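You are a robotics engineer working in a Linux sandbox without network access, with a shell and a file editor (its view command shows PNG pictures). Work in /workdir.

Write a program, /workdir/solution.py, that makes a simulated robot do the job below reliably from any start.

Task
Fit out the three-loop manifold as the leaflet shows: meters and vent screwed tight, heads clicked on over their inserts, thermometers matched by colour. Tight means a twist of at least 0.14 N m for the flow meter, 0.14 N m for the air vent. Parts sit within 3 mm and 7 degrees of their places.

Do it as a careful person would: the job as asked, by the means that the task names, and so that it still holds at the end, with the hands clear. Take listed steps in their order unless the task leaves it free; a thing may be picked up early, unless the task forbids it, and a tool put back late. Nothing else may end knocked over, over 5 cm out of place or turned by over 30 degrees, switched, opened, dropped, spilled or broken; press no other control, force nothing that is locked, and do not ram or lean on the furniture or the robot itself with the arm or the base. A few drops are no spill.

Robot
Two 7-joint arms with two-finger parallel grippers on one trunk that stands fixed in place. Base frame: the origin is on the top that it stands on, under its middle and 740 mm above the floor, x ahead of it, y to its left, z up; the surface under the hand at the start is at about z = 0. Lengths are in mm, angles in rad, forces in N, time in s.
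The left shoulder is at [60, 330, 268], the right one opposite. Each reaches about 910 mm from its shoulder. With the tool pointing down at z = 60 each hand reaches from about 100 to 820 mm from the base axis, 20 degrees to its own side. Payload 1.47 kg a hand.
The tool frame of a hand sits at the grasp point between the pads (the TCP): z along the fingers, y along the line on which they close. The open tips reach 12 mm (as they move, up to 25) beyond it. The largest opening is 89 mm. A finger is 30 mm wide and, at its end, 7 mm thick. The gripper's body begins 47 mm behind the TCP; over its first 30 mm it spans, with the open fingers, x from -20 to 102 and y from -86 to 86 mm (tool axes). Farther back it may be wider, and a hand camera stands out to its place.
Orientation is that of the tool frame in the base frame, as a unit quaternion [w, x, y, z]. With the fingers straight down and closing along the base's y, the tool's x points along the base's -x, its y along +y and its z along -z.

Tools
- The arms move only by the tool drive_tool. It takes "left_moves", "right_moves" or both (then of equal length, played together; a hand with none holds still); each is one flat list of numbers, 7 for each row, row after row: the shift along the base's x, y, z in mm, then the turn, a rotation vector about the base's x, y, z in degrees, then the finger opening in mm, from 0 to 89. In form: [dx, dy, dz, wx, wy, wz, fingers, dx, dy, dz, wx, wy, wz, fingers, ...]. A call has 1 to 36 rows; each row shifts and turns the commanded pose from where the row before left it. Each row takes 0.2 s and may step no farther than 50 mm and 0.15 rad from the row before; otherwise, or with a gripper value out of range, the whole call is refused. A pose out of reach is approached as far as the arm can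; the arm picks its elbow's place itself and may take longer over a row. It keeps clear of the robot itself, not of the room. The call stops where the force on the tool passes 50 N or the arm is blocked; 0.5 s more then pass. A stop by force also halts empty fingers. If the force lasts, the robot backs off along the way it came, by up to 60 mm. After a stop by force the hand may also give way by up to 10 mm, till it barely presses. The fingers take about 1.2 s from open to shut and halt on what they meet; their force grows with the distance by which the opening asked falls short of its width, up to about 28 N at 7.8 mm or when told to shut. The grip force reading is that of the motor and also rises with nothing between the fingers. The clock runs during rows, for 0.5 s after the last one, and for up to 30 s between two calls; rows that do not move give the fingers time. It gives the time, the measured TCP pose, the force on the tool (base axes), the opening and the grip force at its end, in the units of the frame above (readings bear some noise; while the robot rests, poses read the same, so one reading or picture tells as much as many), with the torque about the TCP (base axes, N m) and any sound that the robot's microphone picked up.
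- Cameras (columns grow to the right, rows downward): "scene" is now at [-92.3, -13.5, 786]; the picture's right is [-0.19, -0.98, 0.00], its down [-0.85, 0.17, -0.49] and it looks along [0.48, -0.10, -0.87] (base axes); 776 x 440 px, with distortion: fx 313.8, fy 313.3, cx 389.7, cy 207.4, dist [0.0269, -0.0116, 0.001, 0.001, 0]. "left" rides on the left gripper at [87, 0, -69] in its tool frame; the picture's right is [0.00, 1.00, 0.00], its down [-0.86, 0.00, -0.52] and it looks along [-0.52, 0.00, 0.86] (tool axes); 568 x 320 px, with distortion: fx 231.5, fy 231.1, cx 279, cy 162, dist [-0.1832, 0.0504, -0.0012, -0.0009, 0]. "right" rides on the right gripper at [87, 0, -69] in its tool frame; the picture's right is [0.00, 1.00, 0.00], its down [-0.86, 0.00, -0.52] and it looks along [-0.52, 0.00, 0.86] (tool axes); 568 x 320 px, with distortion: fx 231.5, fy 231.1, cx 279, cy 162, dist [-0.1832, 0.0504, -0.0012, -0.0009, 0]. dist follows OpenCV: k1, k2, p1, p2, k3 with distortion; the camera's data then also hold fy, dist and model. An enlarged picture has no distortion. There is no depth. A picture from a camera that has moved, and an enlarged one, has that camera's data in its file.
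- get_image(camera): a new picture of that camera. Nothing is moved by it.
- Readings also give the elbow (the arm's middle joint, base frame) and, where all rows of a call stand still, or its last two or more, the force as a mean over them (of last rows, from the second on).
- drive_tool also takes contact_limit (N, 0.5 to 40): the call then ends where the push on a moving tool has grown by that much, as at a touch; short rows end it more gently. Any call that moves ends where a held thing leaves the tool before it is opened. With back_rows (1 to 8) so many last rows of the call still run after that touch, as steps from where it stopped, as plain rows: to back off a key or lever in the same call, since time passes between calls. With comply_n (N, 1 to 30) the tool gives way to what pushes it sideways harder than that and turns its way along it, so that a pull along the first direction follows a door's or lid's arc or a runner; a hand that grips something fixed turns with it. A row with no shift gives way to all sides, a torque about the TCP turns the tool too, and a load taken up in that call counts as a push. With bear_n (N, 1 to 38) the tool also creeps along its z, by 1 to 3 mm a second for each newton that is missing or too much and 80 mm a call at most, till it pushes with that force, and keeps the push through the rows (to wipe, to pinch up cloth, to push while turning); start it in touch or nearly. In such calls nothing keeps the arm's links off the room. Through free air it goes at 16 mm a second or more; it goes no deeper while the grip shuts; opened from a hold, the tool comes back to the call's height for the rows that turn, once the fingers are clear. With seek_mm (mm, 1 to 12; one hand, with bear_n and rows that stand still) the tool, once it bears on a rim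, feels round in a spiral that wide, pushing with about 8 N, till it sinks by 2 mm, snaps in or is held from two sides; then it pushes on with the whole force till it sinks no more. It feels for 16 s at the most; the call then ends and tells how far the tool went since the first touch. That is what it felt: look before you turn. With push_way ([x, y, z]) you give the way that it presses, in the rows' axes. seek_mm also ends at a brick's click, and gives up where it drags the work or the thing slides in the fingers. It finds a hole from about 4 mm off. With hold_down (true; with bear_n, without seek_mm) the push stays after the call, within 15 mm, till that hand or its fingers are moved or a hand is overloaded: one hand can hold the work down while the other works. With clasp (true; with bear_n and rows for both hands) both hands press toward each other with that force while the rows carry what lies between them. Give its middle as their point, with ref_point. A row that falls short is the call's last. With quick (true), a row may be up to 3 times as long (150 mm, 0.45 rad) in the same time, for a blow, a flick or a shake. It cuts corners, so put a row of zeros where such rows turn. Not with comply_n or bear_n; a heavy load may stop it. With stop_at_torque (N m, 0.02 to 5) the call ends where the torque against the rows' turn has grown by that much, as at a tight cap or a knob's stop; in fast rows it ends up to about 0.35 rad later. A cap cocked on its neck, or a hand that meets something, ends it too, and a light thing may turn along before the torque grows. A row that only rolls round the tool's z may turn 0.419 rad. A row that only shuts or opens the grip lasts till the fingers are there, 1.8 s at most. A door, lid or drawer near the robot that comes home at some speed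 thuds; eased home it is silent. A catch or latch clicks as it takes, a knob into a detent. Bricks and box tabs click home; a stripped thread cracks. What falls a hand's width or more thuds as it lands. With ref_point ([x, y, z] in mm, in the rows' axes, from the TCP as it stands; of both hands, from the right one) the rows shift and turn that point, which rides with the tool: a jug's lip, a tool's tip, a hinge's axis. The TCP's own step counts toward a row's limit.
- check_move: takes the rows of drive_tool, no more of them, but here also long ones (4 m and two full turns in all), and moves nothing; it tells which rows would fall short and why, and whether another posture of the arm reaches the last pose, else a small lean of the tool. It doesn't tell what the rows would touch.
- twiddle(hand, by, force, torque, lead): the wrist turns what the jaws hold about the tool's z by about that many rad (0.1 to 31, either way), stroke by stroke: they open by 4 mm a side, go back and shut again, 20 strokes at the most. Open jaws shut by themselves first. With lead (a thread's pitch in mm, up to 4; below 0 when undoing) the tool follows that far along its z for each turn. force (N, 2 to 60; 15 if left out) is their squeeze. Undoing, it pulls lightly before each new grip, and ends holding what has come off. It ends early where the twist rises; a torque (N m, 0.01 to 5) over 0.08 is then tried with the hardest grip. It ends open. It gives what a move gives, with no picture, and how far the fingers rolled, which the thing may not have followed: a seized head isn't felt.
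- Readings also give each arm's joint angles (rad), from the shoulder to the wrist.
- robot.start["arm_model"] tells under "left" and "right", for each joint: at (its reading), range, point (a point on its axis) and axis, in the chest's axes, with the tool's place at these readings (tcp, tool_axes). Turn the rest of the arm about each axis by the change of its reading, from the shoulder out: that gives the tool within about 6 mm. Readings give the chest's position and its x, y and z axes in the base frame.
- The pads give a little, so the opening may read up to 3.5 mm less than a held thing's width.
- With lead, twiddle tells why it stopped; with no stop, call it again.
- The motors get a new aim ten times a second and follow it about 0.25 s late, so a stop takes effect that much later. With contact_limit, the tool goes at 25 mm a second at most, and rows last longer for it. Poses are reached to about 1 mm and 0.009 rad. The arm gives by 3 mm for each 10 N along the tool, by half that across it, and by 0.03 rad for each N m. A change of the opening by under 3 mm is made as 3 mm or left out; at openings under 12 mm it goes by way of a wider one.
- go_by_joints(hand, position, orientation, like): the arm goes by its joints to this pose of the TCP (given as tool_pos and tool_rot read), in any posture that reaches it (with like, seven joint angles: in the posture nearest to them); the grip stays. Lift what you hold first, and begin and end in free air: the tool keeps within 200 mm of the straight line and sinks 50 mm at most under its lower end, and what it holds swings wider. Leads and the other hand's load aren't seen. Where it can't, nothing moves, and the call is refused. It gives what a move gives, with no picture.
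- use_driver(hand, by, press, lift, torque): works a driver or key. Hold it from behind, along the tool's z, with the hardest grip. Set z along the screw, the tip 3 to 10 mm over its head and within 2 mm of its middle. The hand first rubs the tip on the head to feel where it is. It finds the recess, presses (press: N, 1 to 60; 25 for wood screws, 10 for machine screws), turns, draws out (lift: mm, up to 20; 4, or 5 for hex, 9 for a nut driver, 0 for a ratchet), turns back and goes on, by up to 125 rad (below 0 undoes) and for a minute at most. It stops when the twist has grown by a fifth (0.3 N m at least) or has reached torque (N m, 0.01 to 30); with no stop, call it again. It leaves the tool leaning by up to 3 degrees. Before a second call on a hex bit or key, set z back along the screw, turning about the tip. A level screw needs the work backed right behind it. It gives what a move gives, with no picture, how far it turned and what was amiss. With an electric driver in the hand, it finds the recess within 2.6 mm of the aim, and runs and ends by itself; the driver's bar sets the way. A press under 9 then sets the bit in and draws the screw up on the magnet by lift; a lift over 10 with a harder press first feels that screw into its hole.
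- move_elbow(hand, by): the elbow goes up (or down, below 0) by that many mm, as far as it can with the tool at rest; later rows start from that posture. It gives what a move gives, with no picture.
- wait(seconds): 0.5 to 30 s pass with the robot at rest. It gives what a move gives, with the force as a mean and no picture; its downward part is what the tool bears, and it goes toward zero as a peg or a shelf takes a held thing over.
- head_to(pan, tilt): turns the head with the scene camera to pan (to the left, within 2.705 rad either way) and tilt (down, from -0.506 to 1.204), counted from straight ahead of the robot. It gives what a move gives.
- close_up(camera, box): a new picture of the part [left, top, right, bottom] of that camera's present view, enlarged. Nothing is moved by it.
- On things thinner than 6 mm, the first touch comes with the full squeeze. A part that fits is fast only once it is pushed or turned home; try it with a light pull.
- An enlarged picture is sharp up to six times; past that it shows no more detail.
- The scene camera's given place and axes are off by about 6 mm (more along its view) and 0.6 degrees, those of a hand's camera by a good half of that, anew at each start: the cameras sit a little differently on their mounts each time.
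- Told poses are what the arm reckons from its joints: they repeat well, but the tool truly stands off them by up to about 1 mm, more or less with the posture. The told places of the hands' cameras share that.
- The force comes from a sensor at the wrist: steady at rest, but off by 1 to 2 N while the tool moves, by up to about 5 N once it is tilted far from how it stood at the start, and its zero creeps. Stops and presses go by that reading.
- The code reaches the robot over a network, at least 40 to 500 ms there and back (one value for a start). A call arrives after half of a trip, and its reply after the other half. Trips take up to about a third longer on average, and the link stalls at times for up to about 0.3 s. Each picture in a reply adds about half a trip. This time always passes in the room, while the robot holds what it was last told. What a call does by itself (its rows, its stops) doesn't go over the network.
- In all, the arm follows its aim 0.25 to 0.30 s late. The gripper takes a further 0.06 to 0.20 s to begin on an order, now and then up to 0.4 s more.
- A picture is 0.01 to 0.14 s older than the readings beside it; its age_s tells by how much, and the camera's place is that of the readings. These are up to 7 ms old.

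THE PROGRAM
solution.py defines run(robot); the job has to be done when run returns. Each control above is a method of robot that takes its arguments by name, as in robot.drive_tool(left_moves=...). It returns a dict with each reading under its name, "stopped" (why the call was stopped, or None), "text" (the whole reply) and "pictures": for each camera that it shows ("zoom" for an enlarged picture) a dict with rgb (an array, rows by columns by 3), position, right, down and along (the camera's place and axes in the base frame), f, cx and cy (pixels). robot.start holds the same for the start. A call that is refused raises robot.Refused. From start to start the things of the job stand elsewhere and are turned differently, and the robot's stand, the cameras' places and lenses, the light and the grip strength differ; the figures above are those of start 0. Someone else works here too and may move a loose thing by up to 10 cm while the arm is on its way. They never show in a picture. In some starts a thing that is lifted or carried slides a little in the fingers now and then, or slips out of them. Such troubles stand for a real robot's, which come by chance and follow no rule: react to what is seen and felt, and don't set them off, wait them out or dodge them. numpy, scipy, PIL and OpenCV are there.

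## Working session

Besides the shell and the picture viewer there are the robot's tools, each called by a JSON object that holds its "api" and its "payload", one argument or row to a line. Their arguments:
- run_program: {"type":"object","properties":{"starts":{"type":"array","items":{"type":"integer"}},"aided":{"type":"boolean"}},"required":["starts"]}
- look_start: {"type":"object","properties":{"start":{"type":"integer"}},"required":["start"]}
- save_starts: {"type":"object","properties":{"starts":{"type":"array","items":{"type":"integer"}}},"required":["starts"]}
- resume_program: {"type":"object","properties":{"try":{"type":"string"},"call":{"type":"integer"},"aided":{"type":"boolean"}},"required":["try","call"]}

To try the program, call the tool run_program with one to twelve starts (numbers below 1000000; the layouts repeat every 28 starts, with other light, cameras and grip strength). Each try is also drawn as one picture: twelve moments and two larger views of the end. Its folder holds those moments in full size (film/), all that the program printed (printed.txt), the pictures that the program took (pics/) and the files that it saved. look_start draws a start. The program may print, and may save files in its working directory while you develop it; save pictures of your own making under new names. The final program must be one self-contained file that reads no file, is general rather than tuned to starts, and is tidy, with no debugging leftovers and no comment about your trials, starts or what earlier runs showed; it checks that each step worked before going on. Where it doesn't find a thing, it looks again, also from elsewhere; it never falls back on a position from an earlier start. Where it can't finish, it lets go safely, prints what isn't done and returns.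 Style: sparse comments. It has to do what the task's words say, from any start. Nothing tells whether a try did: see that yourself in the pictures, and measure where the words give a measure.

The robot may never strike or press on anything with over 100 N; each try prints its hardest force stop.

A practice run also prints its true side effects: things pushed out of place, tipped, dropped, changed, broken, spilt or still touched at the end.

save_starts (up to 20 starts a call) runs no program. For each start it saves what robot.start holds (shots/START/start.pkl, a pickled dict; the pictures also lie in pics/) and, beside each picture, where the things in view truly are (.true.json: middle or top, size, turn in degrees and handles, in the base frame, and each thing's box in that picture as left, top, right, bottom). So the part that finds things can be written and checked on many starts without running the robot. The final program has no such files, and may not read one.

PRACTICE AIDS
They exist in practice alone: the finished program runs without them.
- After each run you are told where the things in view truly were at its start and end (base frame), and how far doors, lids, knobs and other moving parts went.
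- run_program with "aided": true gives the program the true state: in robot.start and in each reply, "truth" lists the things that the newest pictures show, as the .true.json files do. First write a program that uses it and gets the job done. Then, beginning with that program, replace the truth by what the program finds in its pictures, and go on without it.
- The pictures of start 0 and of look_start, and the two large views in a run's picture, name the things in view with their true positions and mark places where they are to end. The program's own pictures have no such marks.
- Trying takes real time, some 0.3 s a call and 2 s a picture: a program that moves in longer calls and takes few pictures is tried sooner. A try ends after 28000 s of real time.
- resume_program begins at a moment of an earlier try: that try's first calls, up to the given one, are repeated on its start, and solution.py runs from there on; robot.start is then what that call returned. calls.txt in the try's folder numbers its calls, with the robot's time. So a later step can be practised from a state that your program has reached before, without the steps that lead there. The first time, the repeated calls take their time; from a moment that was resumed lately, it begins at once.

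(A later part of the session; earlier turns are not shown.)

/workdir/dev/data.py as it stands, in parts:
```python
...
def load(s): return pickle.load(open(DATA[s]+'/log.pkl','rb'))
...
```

View /workdir/start0/pics/000_scene.png

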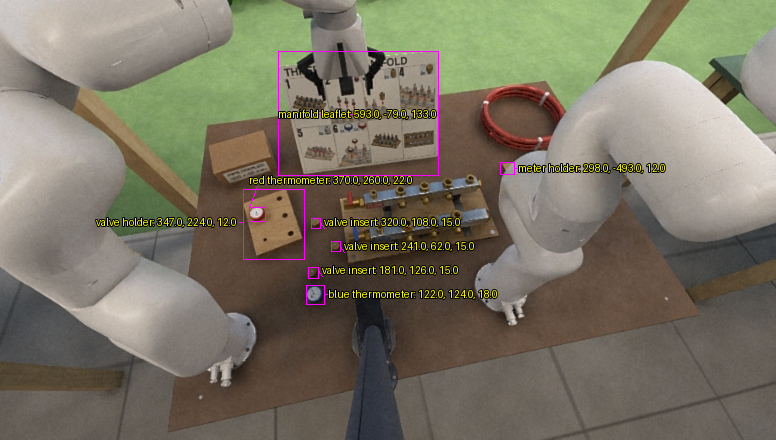

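```bash
cd /workdir && ls runs && cat tab.py && python3 tab.py 0 22 2 && cat runs/016*/calls.txt | cut -c1-260 | head -70
```

```text
002_start1
004_start0
005_start1
006_start1
006_start3
006_start8
006_start9
007_start0
008_start24
009_start22
010_start22
011_start22
012_start22
013_start22
014_start22
015_start22
016_start22
017_start20
017_start24
017_start9
018_start20
018_start24
018_start9
019_start0
019_start1
019_start12
019_start17
019_start19
019_start2
019_start21
019_start23
019_start3
019_start5
019_start8
import json,pickle,sys
for s in map(int,sys.argv[1:]):
    d=pickle.load(open(f'shots/{s}/start.pkl','rb'))
    t=json.load(open(f'shots/{s}/pics/000_scene.true.json'))
    print('==',s,d['left_tool_pos'],d['right_tool_pos'],d['text'].split('\n')[-1], d['chest position'])
    for th in sorted(t['things'],key=lambda a:a['name']):
        print('   ',th['name'],[int(x) for x in th['centre']],int(th['yaw']),th['tilt'],{k:v for k,v in th.items() if k not in('name','centre','yaw','tilt','size','foot_top_z','box')} or '')
== 0 [461.7, -27.1, 325.7] [68.5, -730.2, 306.6] head pan, tilt: [-0.195, 1.054] [-0.1, -0.1, 268.0]
    actuator head [407, -716, 20] -52 90 
    actuator head [245, -581, 20] -147 90 
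    actuator head [371, -602, 20] 159 90 
    air vent [401, -533, 16] -87 90 
    blue thermometer [122, 124, 18] -131 0 
    flow meter [131, -534, 14] 174 90 
    flow meter [250, -444, 14] 73 90 
    manifold leaflet [593, -79, 133] -91 0 
    meter holder [298, -493, 12] -88 0 
    red thermometer [370, 260, 22] -77 0 
    valve holder [347, 224, 12] -77 0 
    valve insert [181, 126, 15] 15 0 
    valve insert [241, 62, 15] -57 0 
    valve insert [320, 108, 15] 39 0 
== 22 [432.6, 454.0, 344.8] [389.6, 40.1, 283.0] head pan, tilt: [0.431, 1.138] [0.1, 0.1, 267.9]
    actuator head [401, -277, 20] -78 90 
    actuator head [300, -270, 20] -18 90 
    actuator head [188, -300, 20] -52 90 
    air vent [360, -100, 16] 172 90 
    flow meter [234, -94, 14] 93 90 
    flow meter [254, -190, 45] -91 0 
    flow meter [309, -116, 14] -27 90 
    manifold leaflet [564, 134, 133] -81 0 
    meter holder [286, -190, 12] -91 0 
    red thermometer [390, 547, 22] -83 0 
    staple carton [570, 600, 35] -78 0 
    valve holder [364, 514, 12] -83 0 
    valve insert [368, 478, 27] -83 0 
    valve insert [316, 395, 15] 151 0 
== 2 [344.9, 457.6, 353.6] [316.9, 44.4, 369.2] head pan, tilt: [0.103, 1.166] [0.2, 0.0, 268.0]
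    actuator head [401, -252, 27] -116 0 
    actuator head [326, -326, 27] -63 0 
    actuator head [185, -306, 20] -141 90 
    air vent [399, -95, 16] -111 90 
    blue thermometer [262, 572, 20] -37 90 
    flow meter [61, -228, 14] -154 90 
    flow meter [119, -113, 14] -118 90 
    flow meter [170, -138, 14] 121 90 
    manifold leaflet [586, 254, 133] -96 0 
    meter holder [193, -181, 12] -67 0 
    red thermometer [431, 538, 18] 1 0 
    staple carton [570, 600, 35] -78 0 
    valve holder [211, 498, 12] -124 0 
    valve insert [359, 382, 15] 48 0 
    valve insert [433, 382, 15] -176 0 
1 2.6 s go_by_joints
2 6.5 s go_by_joints
3 8.2 s drive_tool
4 9.6 s drive_tool
5 11.1 s drive_tool
6 12.7 s drive_tool
7 14.7 s go_by_joints
8 15.7 s drive_tool
9 15.9 s close_up
10 18.1 s drive_tool
11 18.2 s close_up
12 19.7 s drive_tool
13 19.9 s close_up
14 21.6 s drive_tool
15 21.7 s close_up
16 51.1 s twiddle
17 51.2 s close_up
18 80.5 s twiddle
19 80.7 s close_up
20 110.2 s twiddle
21 110.3 s close_up
22 124.6 s twiddle
23 124.7 s close_up
24 137.4 s twiddle
25 137.6 s close_up
26 150.3 s twiddle
27 150.4 s close_up
28 166.6 s twiddle
29 166.7 s close_up
30 168.0 s drive_tool
31 170.5 s go_by_joints
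32 176.3 s go_by_joints
33 176.4 s close_up
34 178.8 s go_by_joints
35 178.9 s close_up
36 181.1 s go_by_joints
37 181.2 s close_up
38 182.6 s go_by_joints
39 182.7 s close_up
40 185.4 s go_by_joints
41 191.0 s go_by_joints
42 192.7 s drive_tool
43 193.9 s drive_tool
44 195.4 s drive_tool
45 197.0 s drive_tool
46 199.1 s go_by_joints
47 200.1 s drive_tool
48 201.0 s drive_tool
49 203.0 s drive_tool
50 206.2 s drive_tool
51 206.3 s close_up
52 207.4 s drive_tool
53 208.2 s drive_tool
54 209.5 s drive_tool
55 211.4 s drive_tool
56 215.5 s drive_tool
57 215.6 s close_up
58 217.1 s drive_tool
59 221.5 s go_by_joints
60 223.6 s go_by_joints
61 229.3 s go_by_joints
62 233.9 s go_by_joints
63 235.3 s drive_tool
64 237.6 s drive_tool
65 239.0 s drive_tool
66 240.8 s drive_tool
67 240.9 s close_up
68 243.7 s go_by_joints
69 244.8 s drive_tool
70 245.6 s drive_tool
```

```bash
cd /workdir && for d in runs/016* runs/017*; do echo $d; ls $d; tail -c 3500 $d/printed.txt; done
```

```text
runs/016_start22
calls.txt
film
film.png
log.pkl
pics
printed.txt
solution.py
']
press t216 [243.6, 105.5, 116.3] F [-0.3, 0.1, 0.3] T [0.01, -0.01, 0.0] w 7.2 0.3 ['stopped in row 18 (left hand): the force on the tool changed by as much as was asked']
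    press valve insert [244.0, 105.0, 80.0] 150.0 0
at t238 [376.6, -102.4, 32.6] F [1.1, -1.0, 1.1] T [-0.06, -0.03, 0.04] w 41.4 0.0 
shut t239 [376.1, -102.0, 32.6] F [0.5, 0.8, 0.4] T [-0.03, 0.01, 0.05] w 31.9 27.8 
[([361.0, -100.0, 206.0], 90, 91.0)]
    over air vent [337.0, -22.0, 129.0] 180.0 0
touch t248 [320.4, -22.1, 138.0] F [-1.4, -0.5, -0.4] T [-0.04, 0.08, 0.0] w 31.9 27.5 ['stopped in row 6 (right hand): the force on the tool changed by as much as was asked']
   depth [ 0.4  0.1 -2.7]
push t249 [320.1, -22.3, 137.6] F [-0.8, -0.7, -0.3] T [-0.04, 0.09, 0.0] w 31.9 27.7 ['stopped in row 4 (right hand): the force on the tool changed by as much as was asked']
   depth [ 0.1 -0.1 -3.1]
    in air vent [337.0, -22.0, 122.0] 180.0 0
    free air vent [336.0, -23.0, 119.0] -180.0 0
tw t322 [336.3, -22.6, 137.1] F [0.2, 0.1, 0.3] T [-0.02, 0.02, 0.0] w 47.9 0.0 ['fingers rolled: 17.628', 'strokes: 7']
    tw air vent [336.0, -23.0, 114.0] -109.0 0
at t334 [280.8, -91.3, 52.7] F [0.7, -0.1, 1.6] T [0.02, -0.08, -0.01] w 22.0 0.0 ['stopped in row 1 (right hand): the force on the tool changed by as much as was asked']
shut t335 [280.5, -91.3, 53.5] F [0.1, -0.7, 0.9] T [0.07, -0.05, -0.01] w 0.0 22.1 
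[]
touch t347 [297.2, 40.9, 126.8] F [-0.1, 0.0, 0.0] T [0.0, 0.01, 0.01] w 0.0 21.9 
   depth [  0.2   0.3 -45.3]
push t350 [297.2, 40.8, 108.6] F [0.0, 0.2, 0.0] T [-0.01, 0.01, 0.01] w 0.0 22.5 
   depth [  0.2   0.2 -63.5]
at t363 [313.6, -274.1, 32.0] F [0.5, 0.4, 0.4] T [-0.03, 0.01, 0.06] w 47.9 0.0 
shut t365 [313.9, -274.2, 32.1] F [0.6, 0.6, 0.7] T [-0.04, 0.0, 0.06] w 39.5 26.9 
[([300.0, -270.0, 210.0], 90, -106.0)]
    over actuator head [244.0, 104.0, 127.0] -180.0 1
touch t376 [232.7, 104.6, 117.3] F [-0.2, 0.2, -0.8] T [-0.01, 0.0, 0.0] w 39.5 27.0 ['stopped in row 15 (right hand): the force on the tool changed by as much as was asked']
   depth [ 0.4 -0.6 -1.7]
push t378 [232.2, 104.9, 113.8] F [-0.2, 0.2, -0.1] T [-0.02, 0.03, -0.01] w 39.5 26.6 ['stopped in row 6 (right hand): the force on the tool changed by as much as was asked']
   depth [-0.1 -0.3 -5.2]
    in actuator head [244.0, 105.0, 99.0] -180.0 1
    free actuator head [244.0, 105.0, 99.0] -180.0 1
tip t392 [243.8, 105.2, 151.3] F [-0.2, 0.1, 0.8] T [-0.04, -0.01, 0.0] w 19.4 0.1 ['stopped in row 8 (right hand): the force on the tool changed by as much as was asked']
press12 t395 [244.3, 106.2, 149.1] F [0.1, 0.1, 0.8] T [-0.06, 0.02, 0.0] w 19.4 0.0 ['stopped in row 8 (right hand): the force on the tool changed by as much as was asked']
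    press actuator head [244.0, 105.0, 97.0] -180.0 1
press20 t397 [244.6, 106.9, 148.0] F [0.3, 0.6, 0.1] T [-0.09, 0.04, 0.0] w 19.4 0.3 ['stopped in row 10 (right hand): the force on the tool changed by as much as was asked']
    press actuator head [244.0, 106.0, 96.0] 180.0 1
press28 t401 [245.0, 107.4, 146.3] F [-0.3, 0.1, 0.4] T [-0.03, -0.05, 0.0] w 8.4 0.0 ['heard: snap', 'stopped in row 15 (right hand): the force on the tool changed by as much as was asked']
    press actuator head [244.0, 105.0, 91.0] 180.0 1
press38 t407 [246.2, 106.0, 142.5] F [-0.6, -2.9, 6.3] T [-0.06, 0.08, 0.05] w 27.0 0.1 ['stopped in row 24 (right hand): the force on the tool changed by as much as was asked']
    press actuator head [244.0, 105.0, 91.0] -180.0 0
runs/017_start20
calls.txt
film
film.png
pics
printed.txt
solution.py
Traceback (most recent call last):
  File "solution.py", line 952, in run
    lt=[t for t in truth if 'leaflet' in t['name']][0]
       ~~~~~~~~~~~~~~~~~~~~~~~~~~~~~~~~~~~~~~~~~~~~^^^
IndexError: list index out of range
runs/017_start24
calls.txt
film
film.png
pics
printed.txt
solution.py
Traceback (most recent call last):
  File "solution.py", line 952, in run
    lt=[t for t in truth if 'leaflet' in t['name']][0]
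       ~~~~~~~~~~~~~~~~~~~~~~~~~~~~~~~~~~~~~~~~~~~~^^^
IndexError: list index out of range
runs/017_start9
calls.txt
film
film.png
pics
printed.txt
solution.py
Traceback (most recent call last):
  File "solution.py", line 952, in run
    lt=[t for t in truth if 'leaflet' in t['name']][0]
       ~~~~~~~~~~~~~~~~~~~~~~~~~~~~~~~~~~~~~~~~~~~~^^^
IndexError: list index out of range
```

```bash
cd /workdir && tail -n 110 runs/016_start22/solution.py | cut -c1-220; cat runs/019_start0/calls.txt | tail -3; cat runs/019_start0/printed.txt
```

```text
            q2=fl*np.arccos(np.clip(R3[:,2,2],-1,1)); q1=np.arctan2(fl*R3[:,1,2],fl*R3[:,0,2]); q3=np.arctan2(fl*R3[:,2,1],-fl*R3[:,2,0])
            out.append((np.stack([q1,q2,q3,q4,q5,q6,q7],1)*SIGN[h])[ok])
    q=np.vstack(out)
    return q[((q>Q_LO)&(q<Q_HI)).all(1)]
def best_ik(h,p,R,q0=None):
    q=ik(h,np.array(p,float),R,144)
    if not len(q): return None
    c=q[:,2]**2+q[:,4]**2*.5+(np.abs(q[:,6])>2.9)*1.0
    if q0 is not None: c=c+0.1*((q-q0)**2).sum(1)
    return q[np.argmin(c)]
def goj(x,h,p,R,q=None):
    q0=np.array(x.r[h+'_joint angles'])
    if q is None: q=best_ik(h,p,R,q0)
    qq=Rot.from_matrix(R).as_quat(); t0=x.r['t']
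    try: x.call('go_by_joints',hand=h,position=[float(v) for v in p],orientation=[float(v) for v in qq[[3,0,1,2]]],like=[float(v) for v in q])
    except x.robot.Refused as e: print('refused',e); return False
    q1=np.array(x.r[h+'_joint angles']); p1,R1=pose_of(x.r,h)
    print('goj dq max %.2f norm %.2f T %.1f dt %.1f'%(np.abs(q-q0).max(),np.linalg.norm(q-q0),x.r['t']-t0,x.dt),'q',q.round(2),'qerr',(q1-q).round(3),'perr',(p1-p).round(1),'fk',(fk(h,q1)[0]-p1).round(1),x.r['stopped'],[
    return True
import cv2
def sig(x): return 1/(1+np.exp(-np.clip(x,-30,30)))
def proj0(P,X):
    v=X-P['position'];z=v@P['along'];a=(v@P['right'])/z;b=(v@P['down'])/z
    k=1
    if 'dist' in P: r2=a*a+b*b;k=1+P['dist'][0]*r2+P['dist'][1]*r2*r2
    return np.stack([P['cx']+P['f']*a*k,P['cy']+P['f']*b*k],-1)
def find0(P):
    im=P['rgb'].astype(np.float32)+4;H,W=im.shape[:2]
    def look(M,X):
        uv=proj0(P,X).round().astype(int);return M[uv[...,1].clip(0,H-1),uv[...,0].clip(0,W-1)]
    g=np.stack(np.meshgrid(np.arange(50,450,10),np.arange(-400,400,10),[0]),-1).reshape(-1,3)
    c=look(im,g);ch=np.log(c[:,[0,2]]/c[:,1:2]);dd=((ch[:,None]-ch[None])**2).sum(-1)<0.04**2
    t=np.median(c[dd[np.argmax(dd.sum(1)*(ch[:,0]-ch[:,1]>0.12))]],0)
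    im=cv2.GaussianBlur(im*np.array([104,84,68],np.float32)/t,(0,0),1.0)
    u=np.log(im[...,0]/im[...,1]);v=np.log(im[...,2]/im[...,1])
    M=dict(red=sig((u-0.6)/.1)*sig((v+.45)/.1),blue=sig((v-u-.5)/.1),brass=sig((-v-.55)/.07),steel=sig((v-u+.2)/.05),wood=sig((-v-.32)/.04))
    pts=dict(red=[(46+d,197,95) for d in(-15,0,15)],blue=[(-46+d,195,75) for d in(-15,0,15)],
      brass=[(x,y,z) for x,z in((46,92),(-46,75)) for y in(-64,0,64,136,175)]+[(46,-127,92)],
      steel=[(x,y,z) for x,z in((46,80),(-46,60)) for y in(-100,-32,32,100,112)],
      wood=[(x,y,12) for x in(-92,) for y in range(-160,220,40)])
    G=np.stack(np.meshgrid(np.arange(180,420,5),np.arange(-330,300,5),np.radians(np.arange(-12,13,2))),-1).reshape(-1,3)
    S=0
    for k,p in pts.items():
        p=np.array(p,float);c,s=np.cos(G[:,2:]),np.sin(G[:,2:])
        X=np.stack([G[:,:1]+c*p[:,0]-s*p[:,1],G[:,1:2]+s*p[:,0]+c*p[:,1],p[:,2]+0*c],-1)
        S=S+look(M[k],X).mean(1)
    k=np.argmax(S);return G[k],S[k]
import io,contextlib
def quiet(f,*a,**k):
    with contextlib.redirect_stdout(io.StringIO()) as s: r=f(*a,**k)
    if 'refus' in s.getvalue(): print(s.getvalue())
    return r
def note(x,h,tag):
    r=x.r; ex=[l[:260].replace('; the commanded pose now lies on the row'+chr(39)+'s line, as far along as the tool got','') for l in r['text'].split('\n') if not l.startswith(('left','right','chest','head p','t:'))]
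    print(tag,'t%.0f'%r['t'],r[h+'_tool_pos'],'F',r[h+'_ft_force'],'T',r[h+'_torque'],'w',r[h+'_finger_gap'],r[h+'_grip_force'],ex or '')
def go(x,h,p,R): return quiet(goj,x,h,np.array(p,float),R)
def mv(x,h,p=None,R=None,gap=None,tag=None,**k):
    quiet(x.move,h,p,R,gap,**k)
    if tag: note(x,h,tag)
def rows(x,h,rs,tag=None,**k):
    x.call('drive_tool',**{h+'_moves':[float(v) for r in rs for v in (list(r)+[0]*(6-len(r))+[x.gap[h]])]},**k)
    if tag: note(x,h,tag)
def grip(x,h,w,tag=None):
    x.gap[h]=w; rows(x,h,[[0]],tag)
def spy(x,h,tgt,size,name=None,tag=''):
    p,R=pose_of(x.r,h); v=(np.array(tgt)-p)@R-CAMP
    z=v@CAMA; u=279+231.5*v[1]/z; w=162+231.5*(v@[-.856,0,-.517])/z; s=231.5*size/z/2
    P=x.pic(h,[u-s*1.775,w-s,u+s*1.775,w+s],tag)
    if name:
        for t in P['truth'] or []:
            if name in t['name'] and np.linalg.norm(np.array(t['centre'])-tgt)<32: print('   ',tag,t['name'],t['centre'],t['yaw'],t['tilt'])
def watch(x,h,tgt,az,el,dist):
    R=Rz(az)@DOWN@Ry(31-el)
    return go(x,h,np.array(tgt)-R@(CAMP+CAMA*dist),R)
def frame(z,y):
    z=unit(z); y=unit(y); return np.stack([np.cross(y,z),y,z],1)
Zv=np.array([0,0,1.])
def carry(x,foot,a,al,b,w,port,lean,name,gap0):
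    h='right'; a=unit(a); R=frame(-a-Zv,np.cross(a,Zv))
    if R[2,0]<0: R=R*[-1,-1,1]
    p=np.array(foot)+a*al+Zv*b
    go(x,h,[p[0],p[1],250],Rz(180)@DOWN); go(x,h,p+[0,0,140],R); mv(x,h,p-R[:,2]*40,gap=w+8); mv(x,h,p,tag='at',contact_limit=6); grip(x,h,0,'shut'); p=pose_of(x.r,h)[0]; mv(x,h,p+[0,0,190]); x.pic(h,[279-140,320-158,279
    R2=Rot.from_rotvec(np.cross(a,Zv)*np.pi/2).as_matrix()@R; R2=Rz(lean-np.degrees(np.arctan2(-R2[1,2],-R2[0,2])))@R2
    p2=port+R2@R.T@(p-foot)
    go(x,h,p2+[0,0,100],R2); mv(x,h,p2+[0,0,gap0+5]); mv(x,h,p2+[0,0,gap0]); spy(x,'left',port+[0,0,25+gap0/2],110,name,'over')
    rows(x,h,[[0,0,-2]]*25,'touch',contact_limit=3); print('   depth',(pose_of(x.r,h)[0]-p2).round(1))
    rows(x,h,[[0,0,-1.5]]*12,'push',contact_limit=7,comply_n=1.5); print('   depth',(pose_of(x.r,h)[0]-p2).round(1)); spy(x,'left',port+[0,0,25],110,name,'in')
    grip(x,h,w+9); mv(x,h,pose_of(x.r,h)[0]-R2[:,2]*60); mv(x,h,pose_of(x.r,h)[0]+[0,0,50]); spy(x,'left',port+[0,0,25],110,name,'free')
def run(robot):
    x=X(robot); h='left'; x.gap[h]=0; x.gap['right']=41.4
    V=np.array([244.4,105.1,77.5]); R=Rz(90)@DOWN
    def sp(tag): spy(x,'right',V+[0,0,15],70,'insert',tag)
    mv(x,h,V+[-.4,0,46]); rows(x,h,[[0,0,-1.5]]*13,contact_limit=2)
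    rows(x,h,[[0,0,-1.5]]*20,'push',contact_limit=20,comply_n=1.5); sp('push')
    grip(x,h,30); mv(x,h,V+[-.4,0,48]); grip(x,h,8); rows(x,h,[[0,0,-1.5]]*13,'tip',contact_limit=2)
    rows(x,h,[[0,0,-1.5]]*24,'press',contact_limit=36,comply_n=1.5); sp('press'); mv(x,h,V+[0,0,150])
    go(x,h,[250,450,250],DOWN); watch(x,h,V+[40,-60,35],-90,60,380)
    h='right'
    a=unit([.99,-.143,0]); A=np.array([336.6,-22.5,94.5])
    carry(x,np.array([360,-100,16])-30*a,a,46,16,32,A,180,'vent',5)
    go(x,h,A+[0,0,130],Rz(180)@DOWN); mv(x,h,A+[0,0,45],gap=44)
    x.call('twiddle',hand=h,by=25,force=15,torque=0.25,lead=1.5); note(x,h,'tw'); spy(x,'left',A+[0,0,25],110,'vent','tw'); mv(x,h,A+[0,0,150])
    a=unit([1,.05,0]); A=np.array([336.5,40.2,94.5])
    carry(x,np.array([234,-94,14])-31*a,a,55,17,14,A,180,'meter',5)
    a=unit([.955,-.295,0])
    carry(x,np.array([300,-270,20])-27*a,a,42,11,40,V,180,'head',23)
    go(x,h,V+[0,0,130],Rz(90)@DOWN); grip(x,h,19); mv(x,h,V+[0,0,85]); rows(x,h,[[0,0,-2]]*13,'tip',contact_limit=2)
    for f in (12,20,28,38):
        rows(x,h,[[0,0,-1.5]]*24,'press%d'%f,contact_limit=f,comply_n=1.5); spy(x,'left',V+[0,0,25],110,'head','press')
    x.save()
89 105.6 s go_by_joints
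90 105.7 s close_up
91 108.4 s go_by_joints
ODD [-0.4 -0.  -0.   1.7 -0.1  1.4 -1.2] [-0.031, -0.035, -0.372, 1.723, -0.068, 1.447, -1.18]
ODD [ 0.2 -0.   1.1  2.1 -0.6  0.9  1.3] [0.433, -0.017, 0.897, 2.061, -0.581, 0.862, 1.314]
man [ 296. -190.    0.] [ 290.1 -194.4    0. ] 0.1 4.3 leaf [13.  5.] n 41 real 107
```

```bash
cd /workdir && for i in 013 014 015; do echo == $i; grep -n "push\|press\|touch" runs/${i}_start22/printed.txt | cut -c1-200 | head -24; done; grep -n "def \|contact_limit" runs/015_start22/solution.py | tail -30 | cut -c1-230
```

```text
== 013
19:S4 t276 [242.3, 107.6, 110.2] F [0.3, -0.2, 0.0] T [0.05, 0.02, 0.0] w 22.8 27.5 ['the left tool went since the first touch: [-2.5, 1.0, -6.2]', 'stopped in row 4 (left hand): it sank and bears aga
== 014
== 015
1:touch [-0.2 -0.2 37.7] [0.1, -0.2, 0.3] [0.02, 0.02, -0.01] [0.2 0.1] []
10:def Ry(a): return Rot.from_rotvec([0,np.radians(a),0]).as_matrix()
11:def Rx(a): return Rot.from_rotvec([np.radians(a),0,0]).as_matrix()
14:    def __init__(s,robot):
16:    def call(s,name,**k):
20:    def show(s,h,tag=''):
22:    def move(s,h,p=None,R=None,gap=None,step=45,**k):
33:    def pic(s,cam,box=None,tag=''):
39:    def aim(s,h,tgt,R,dist,zoom=None,tag=''):
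45:    def save(s): pickle.dump(s.log,open('log.pkl','wb'))
49:def _rot(axis,a):
54:def fk(h,q):
60:def ik(h,p,R,n=72):
81:def best_ik(h,p,R,q0=None):
87:def goj(x,h,p,R,q=None):
97:def sig(x): return 1/(1+np.exp(-np.clip(x,-30,30)))
98:def proj0(P,X):
103:def find0(P):
105:    def look(M,X):
125:def quiet(f,*a,**k):
129:def note(x,h,tag):
132:def go(x,h,p,R): return quiet(goj,x,h,np.array(p,float),R)
133:def mv(x,h,p=None,R=None,gap=None,tag=None,**k):
136:def rows(x,h,rs,tag=None,**k):
139:def grip(x,h,w,tag=None):
141:def spy(x,h,tgt,size,name=None,tag=''):
148:def watch(x,h,tgt,az,el,dist):
151:def run(robot):
154:    def sp(tag): spy(x,'right',V+[0,0,15],70,'insert',tag)
155:    def pr(tag): print(tag,(pose_of(x.r,h)[0]-V).round(1),x.r[h+'_ft_force'],x.r[h+'_torque'],np.degrees(pose_of(x.r,h)[1][:2,2]).round(1),[l for l in x.r['text'].split('\n') if 'heard' in l])
156:    mv(x,h,V+[-.4,0,46]); mv(x,h,V+[-.4,0,42]); rows(x,h,[[0,0,-1.5]]*13,contact_limit=2); pr('touch')
```

```bash
cd /workdir && grep -n "seek" runs/013_start22/solution.py | cut -c1-250; grep -h "S[0-9]" runs/013_start22/printed.txt | cut -c1-400; grep -h "rolled" runs/01[0-2]*/printed.txt | cut -c1-330 | head; df -h /workdir | tail -1; nproc; python3 - <<'E'
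import pickle
d=pickle.load(open('shots/0/start.pkl','rb'))
print(d.keys()); print({k:(v if k!='rgb' else v.shape) for k,v in d['pictures']['left'].items()})
for j in d['arm_model']['right']['joints'] if 'joints' in d['arm_model']['right'] else d['arm_model']['right'].items(): print(j)
E
```

```text
160:    for name,n,row,k in (('S1',13,[0,0,-1.5],dict(comply_n=1.5,contact_limit=6)),('S1b',11,[0,0,-1.5],dict(comply_n=1.5)),('S3',12,[0],dict(comply_n=1,bear_n=5)),('S4',4,[0],dict(seek_mm=2,bear_n=5))):
S1 t254 [244.4, 104.9, 115.3] F [-0.8, -1.0, -0.5] T [-0.04, 0.05, 0.0] w 22.8 28.1 ['stopped in row 6 (left hand): the force on the tool changed by as much as was asked']
    S1 valve insert [245.0, 105.0, 90.0] 150.0 0
S1b t260 [243.4, 105.2, 111.0] F [-0.6, 0.8, 15.4] T [0.03, 0.09, 0.01] w 22.8 27.9 
    S1b valve insert [244.0, 105.0, 86.0] 150.0 1
S3 t266 [243.3, 107.5, 112.6] F [-0.7, 0.1, 4.0] T [0.0, 0.03, -0.01] w 22.8 28.1 
    S3 valve insert [244.0, 107.0, 87.0] 151.0 9
S4 t276 [242.3, 107.6, 110.2] F [0.3, -0.2, 0.0] T [0.05, 0.02, 0.0] w 22.8 27.5 ['the left tool went since the first touch: [-2.5, 1.0, -6.2]', 'stopped in row 4 (left hand): it sank and bears again, or is held from two sides; the commanded pose is now the measured one']
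    S4 valve insert [243.0, 107.0, 84.0] 150.0 10
S2 t280 [244.7, 105.9, 117.1] F [-0.3, 0.4, 0.2] T [0.02, 0.02, 0.01] w 22.8 27.8 ['stopped in row 4 (left hand): the force on the tool changed by as much as was asked']
S2 t290 [243.7, 105.6, 109.5] F [-0.1, -1.0, 0.0] T [-0.03, 0.08, 0.0] w 23.2 28.0 ['stopped in row 9 (left hand): the force on the tool changed by as much as was asked']
S2 t300 [245.3, 105.6, 110.6] F [-0.7, -0.5, -0.4] T [0.05, 0.04, -0.02] w 22.8 28.2 ['stopped in row 8 (left hand): the force on the tool changed by as much as was asked']
tw t51 [336.3, 105.2, 125.6] F [-0.1, 0.1, 0.3] T [-0.02, -0.01, 0.0] w 41.4 0.1  ['fingers rolled: 6.301', 'strokes: 4']
tw t80 [336.1, 105.0, 124.6] F [0.2, 0.1, 0.1] T [-0.02, 0.02, 0.01] w 41.4 0.1  ['fingers rolled: 6.301', 'strokes: 4']
tw t110 [335.9, 105.2, 123.3] F [0.1, 0.0, 0.3] T [-0.01, 0.02, 0.01] w 41.4 0.0  ['fingers rolled: 6.301', 'strokes: 4']
tw t125 [336.7, 105.3, 123.4] F [0.1, 0.4, 0.4] T [-0.08, 0.02, 0.0] w 41.4 0.0 the twist at the wrist rose to the torque asked for ['fingers rolled: 0.716', 'strokes: 2', 'stopped: the twist at the wrist rose to the torque asked for']
tw0.30 t137 [336.8, 105.2, 123.1] F [-0.1, 0.3, 0.1] T [-0.06, -0.02, 0.0] w 41.4 0.1 ['fingers rolled: 0.017', 'strokes: 2', 'stopped: the twist at the wrist rose to the torque asked for']
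tw0.45 t150 [336.8, 105.1, 123.0] F [0.2, 0.4, 0.1] T [-0.06, 0.03, 0.0] w 41.4 0.0 ['fingers rolled: 0.122', 'strokes: 2', 'stopped: the twist at the wrist rose to the torque asked for']
tw0.70 t167 [335.8, 105.4, 123.2] F [0.0, 0.4, 0.2] T [-0.05, 0.0, -0.01] w 41.4 0.0 ['fingers rolled: 1.501', 'strokes: 2']
/dev/vda        252G  2.3G   79G   3% /
2
dict_keys(['stopped', 'text', 't', 'left_tool_pos', 'left_tool_rot', 'left_ft_force', 'left_torque', 'left_finger_gap', 'left_grip_force', 'left_joint angles', 'left_elbow', 'right_tool_pos', 'right_tool_rot', 'right_ft_force', 'right_torque', 'right_finger_gap', 'right_grip_force', 'right_joint angles', 'right_elbow', 'chest position', 'chest axes', 'head pan, tilt', 'pictures', 'arm_model'])
{'position': array([375.6, -27.4, 395.5]), 'right': array([-0.0029,  1.    ,  0.001 ]), 'down': array([0.8562, 0.0019, 0.5167]), 'along': array([ 0.5167,  0.0024, -0.8562]), 'f': 231.5, 'cx': 279.0, 'cy': 162.0, 'fy': 231.1, 'dist': array([-0.1832,  0.0504, -0.0012, -0.0009,  0.    ]), 'model': 'radial', 'age_s': 0.034, 'rgb': (320, 568, 3)}
('at', [-1.53065, -0.26634, -0.01693, 2.0916, -0.00454, 1.3165, 1.59558])
('range', [[-3.05433, 3.05433], [-2.02458, 2.05949], [-3.05433, 3.05433], [-0.05236, 3.15905], [-3.05433, 3.05433], [-1.65806, 3.10669], [-3.05433, 3.05433]])
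('point', [[60.0, -330.0, 0.0], [60.0, -330.0, 0.0], [56.9, -253.0, 282.7], [58.0, -303.6, 296.5], [66.5, -654.5, 285.3], [66.5, -654.5, 285.3], [68.4, -730.4, 188.3]])
('axis', [[0.0, 0.0, 1.0], [0.9992, 0.0401, 0.0], [-0.0106, 0.263, 0.9648], [0.9997, 0.0238, 0.0045], [0.0242, -0.9675, -0.2517], [0.9997, 0.025, 0.0], [0.0, 0.0002, -1.0]])
('slides', [False, False, False, False, False, False, False])
('tcp', [68.4, -730.4, 38.5])
('tool_axes', [[-1.0, -0.0002, 0.0], [-0.0002, 1.0, 0.0002], [0.0, 0.0002, -1.0]])
```

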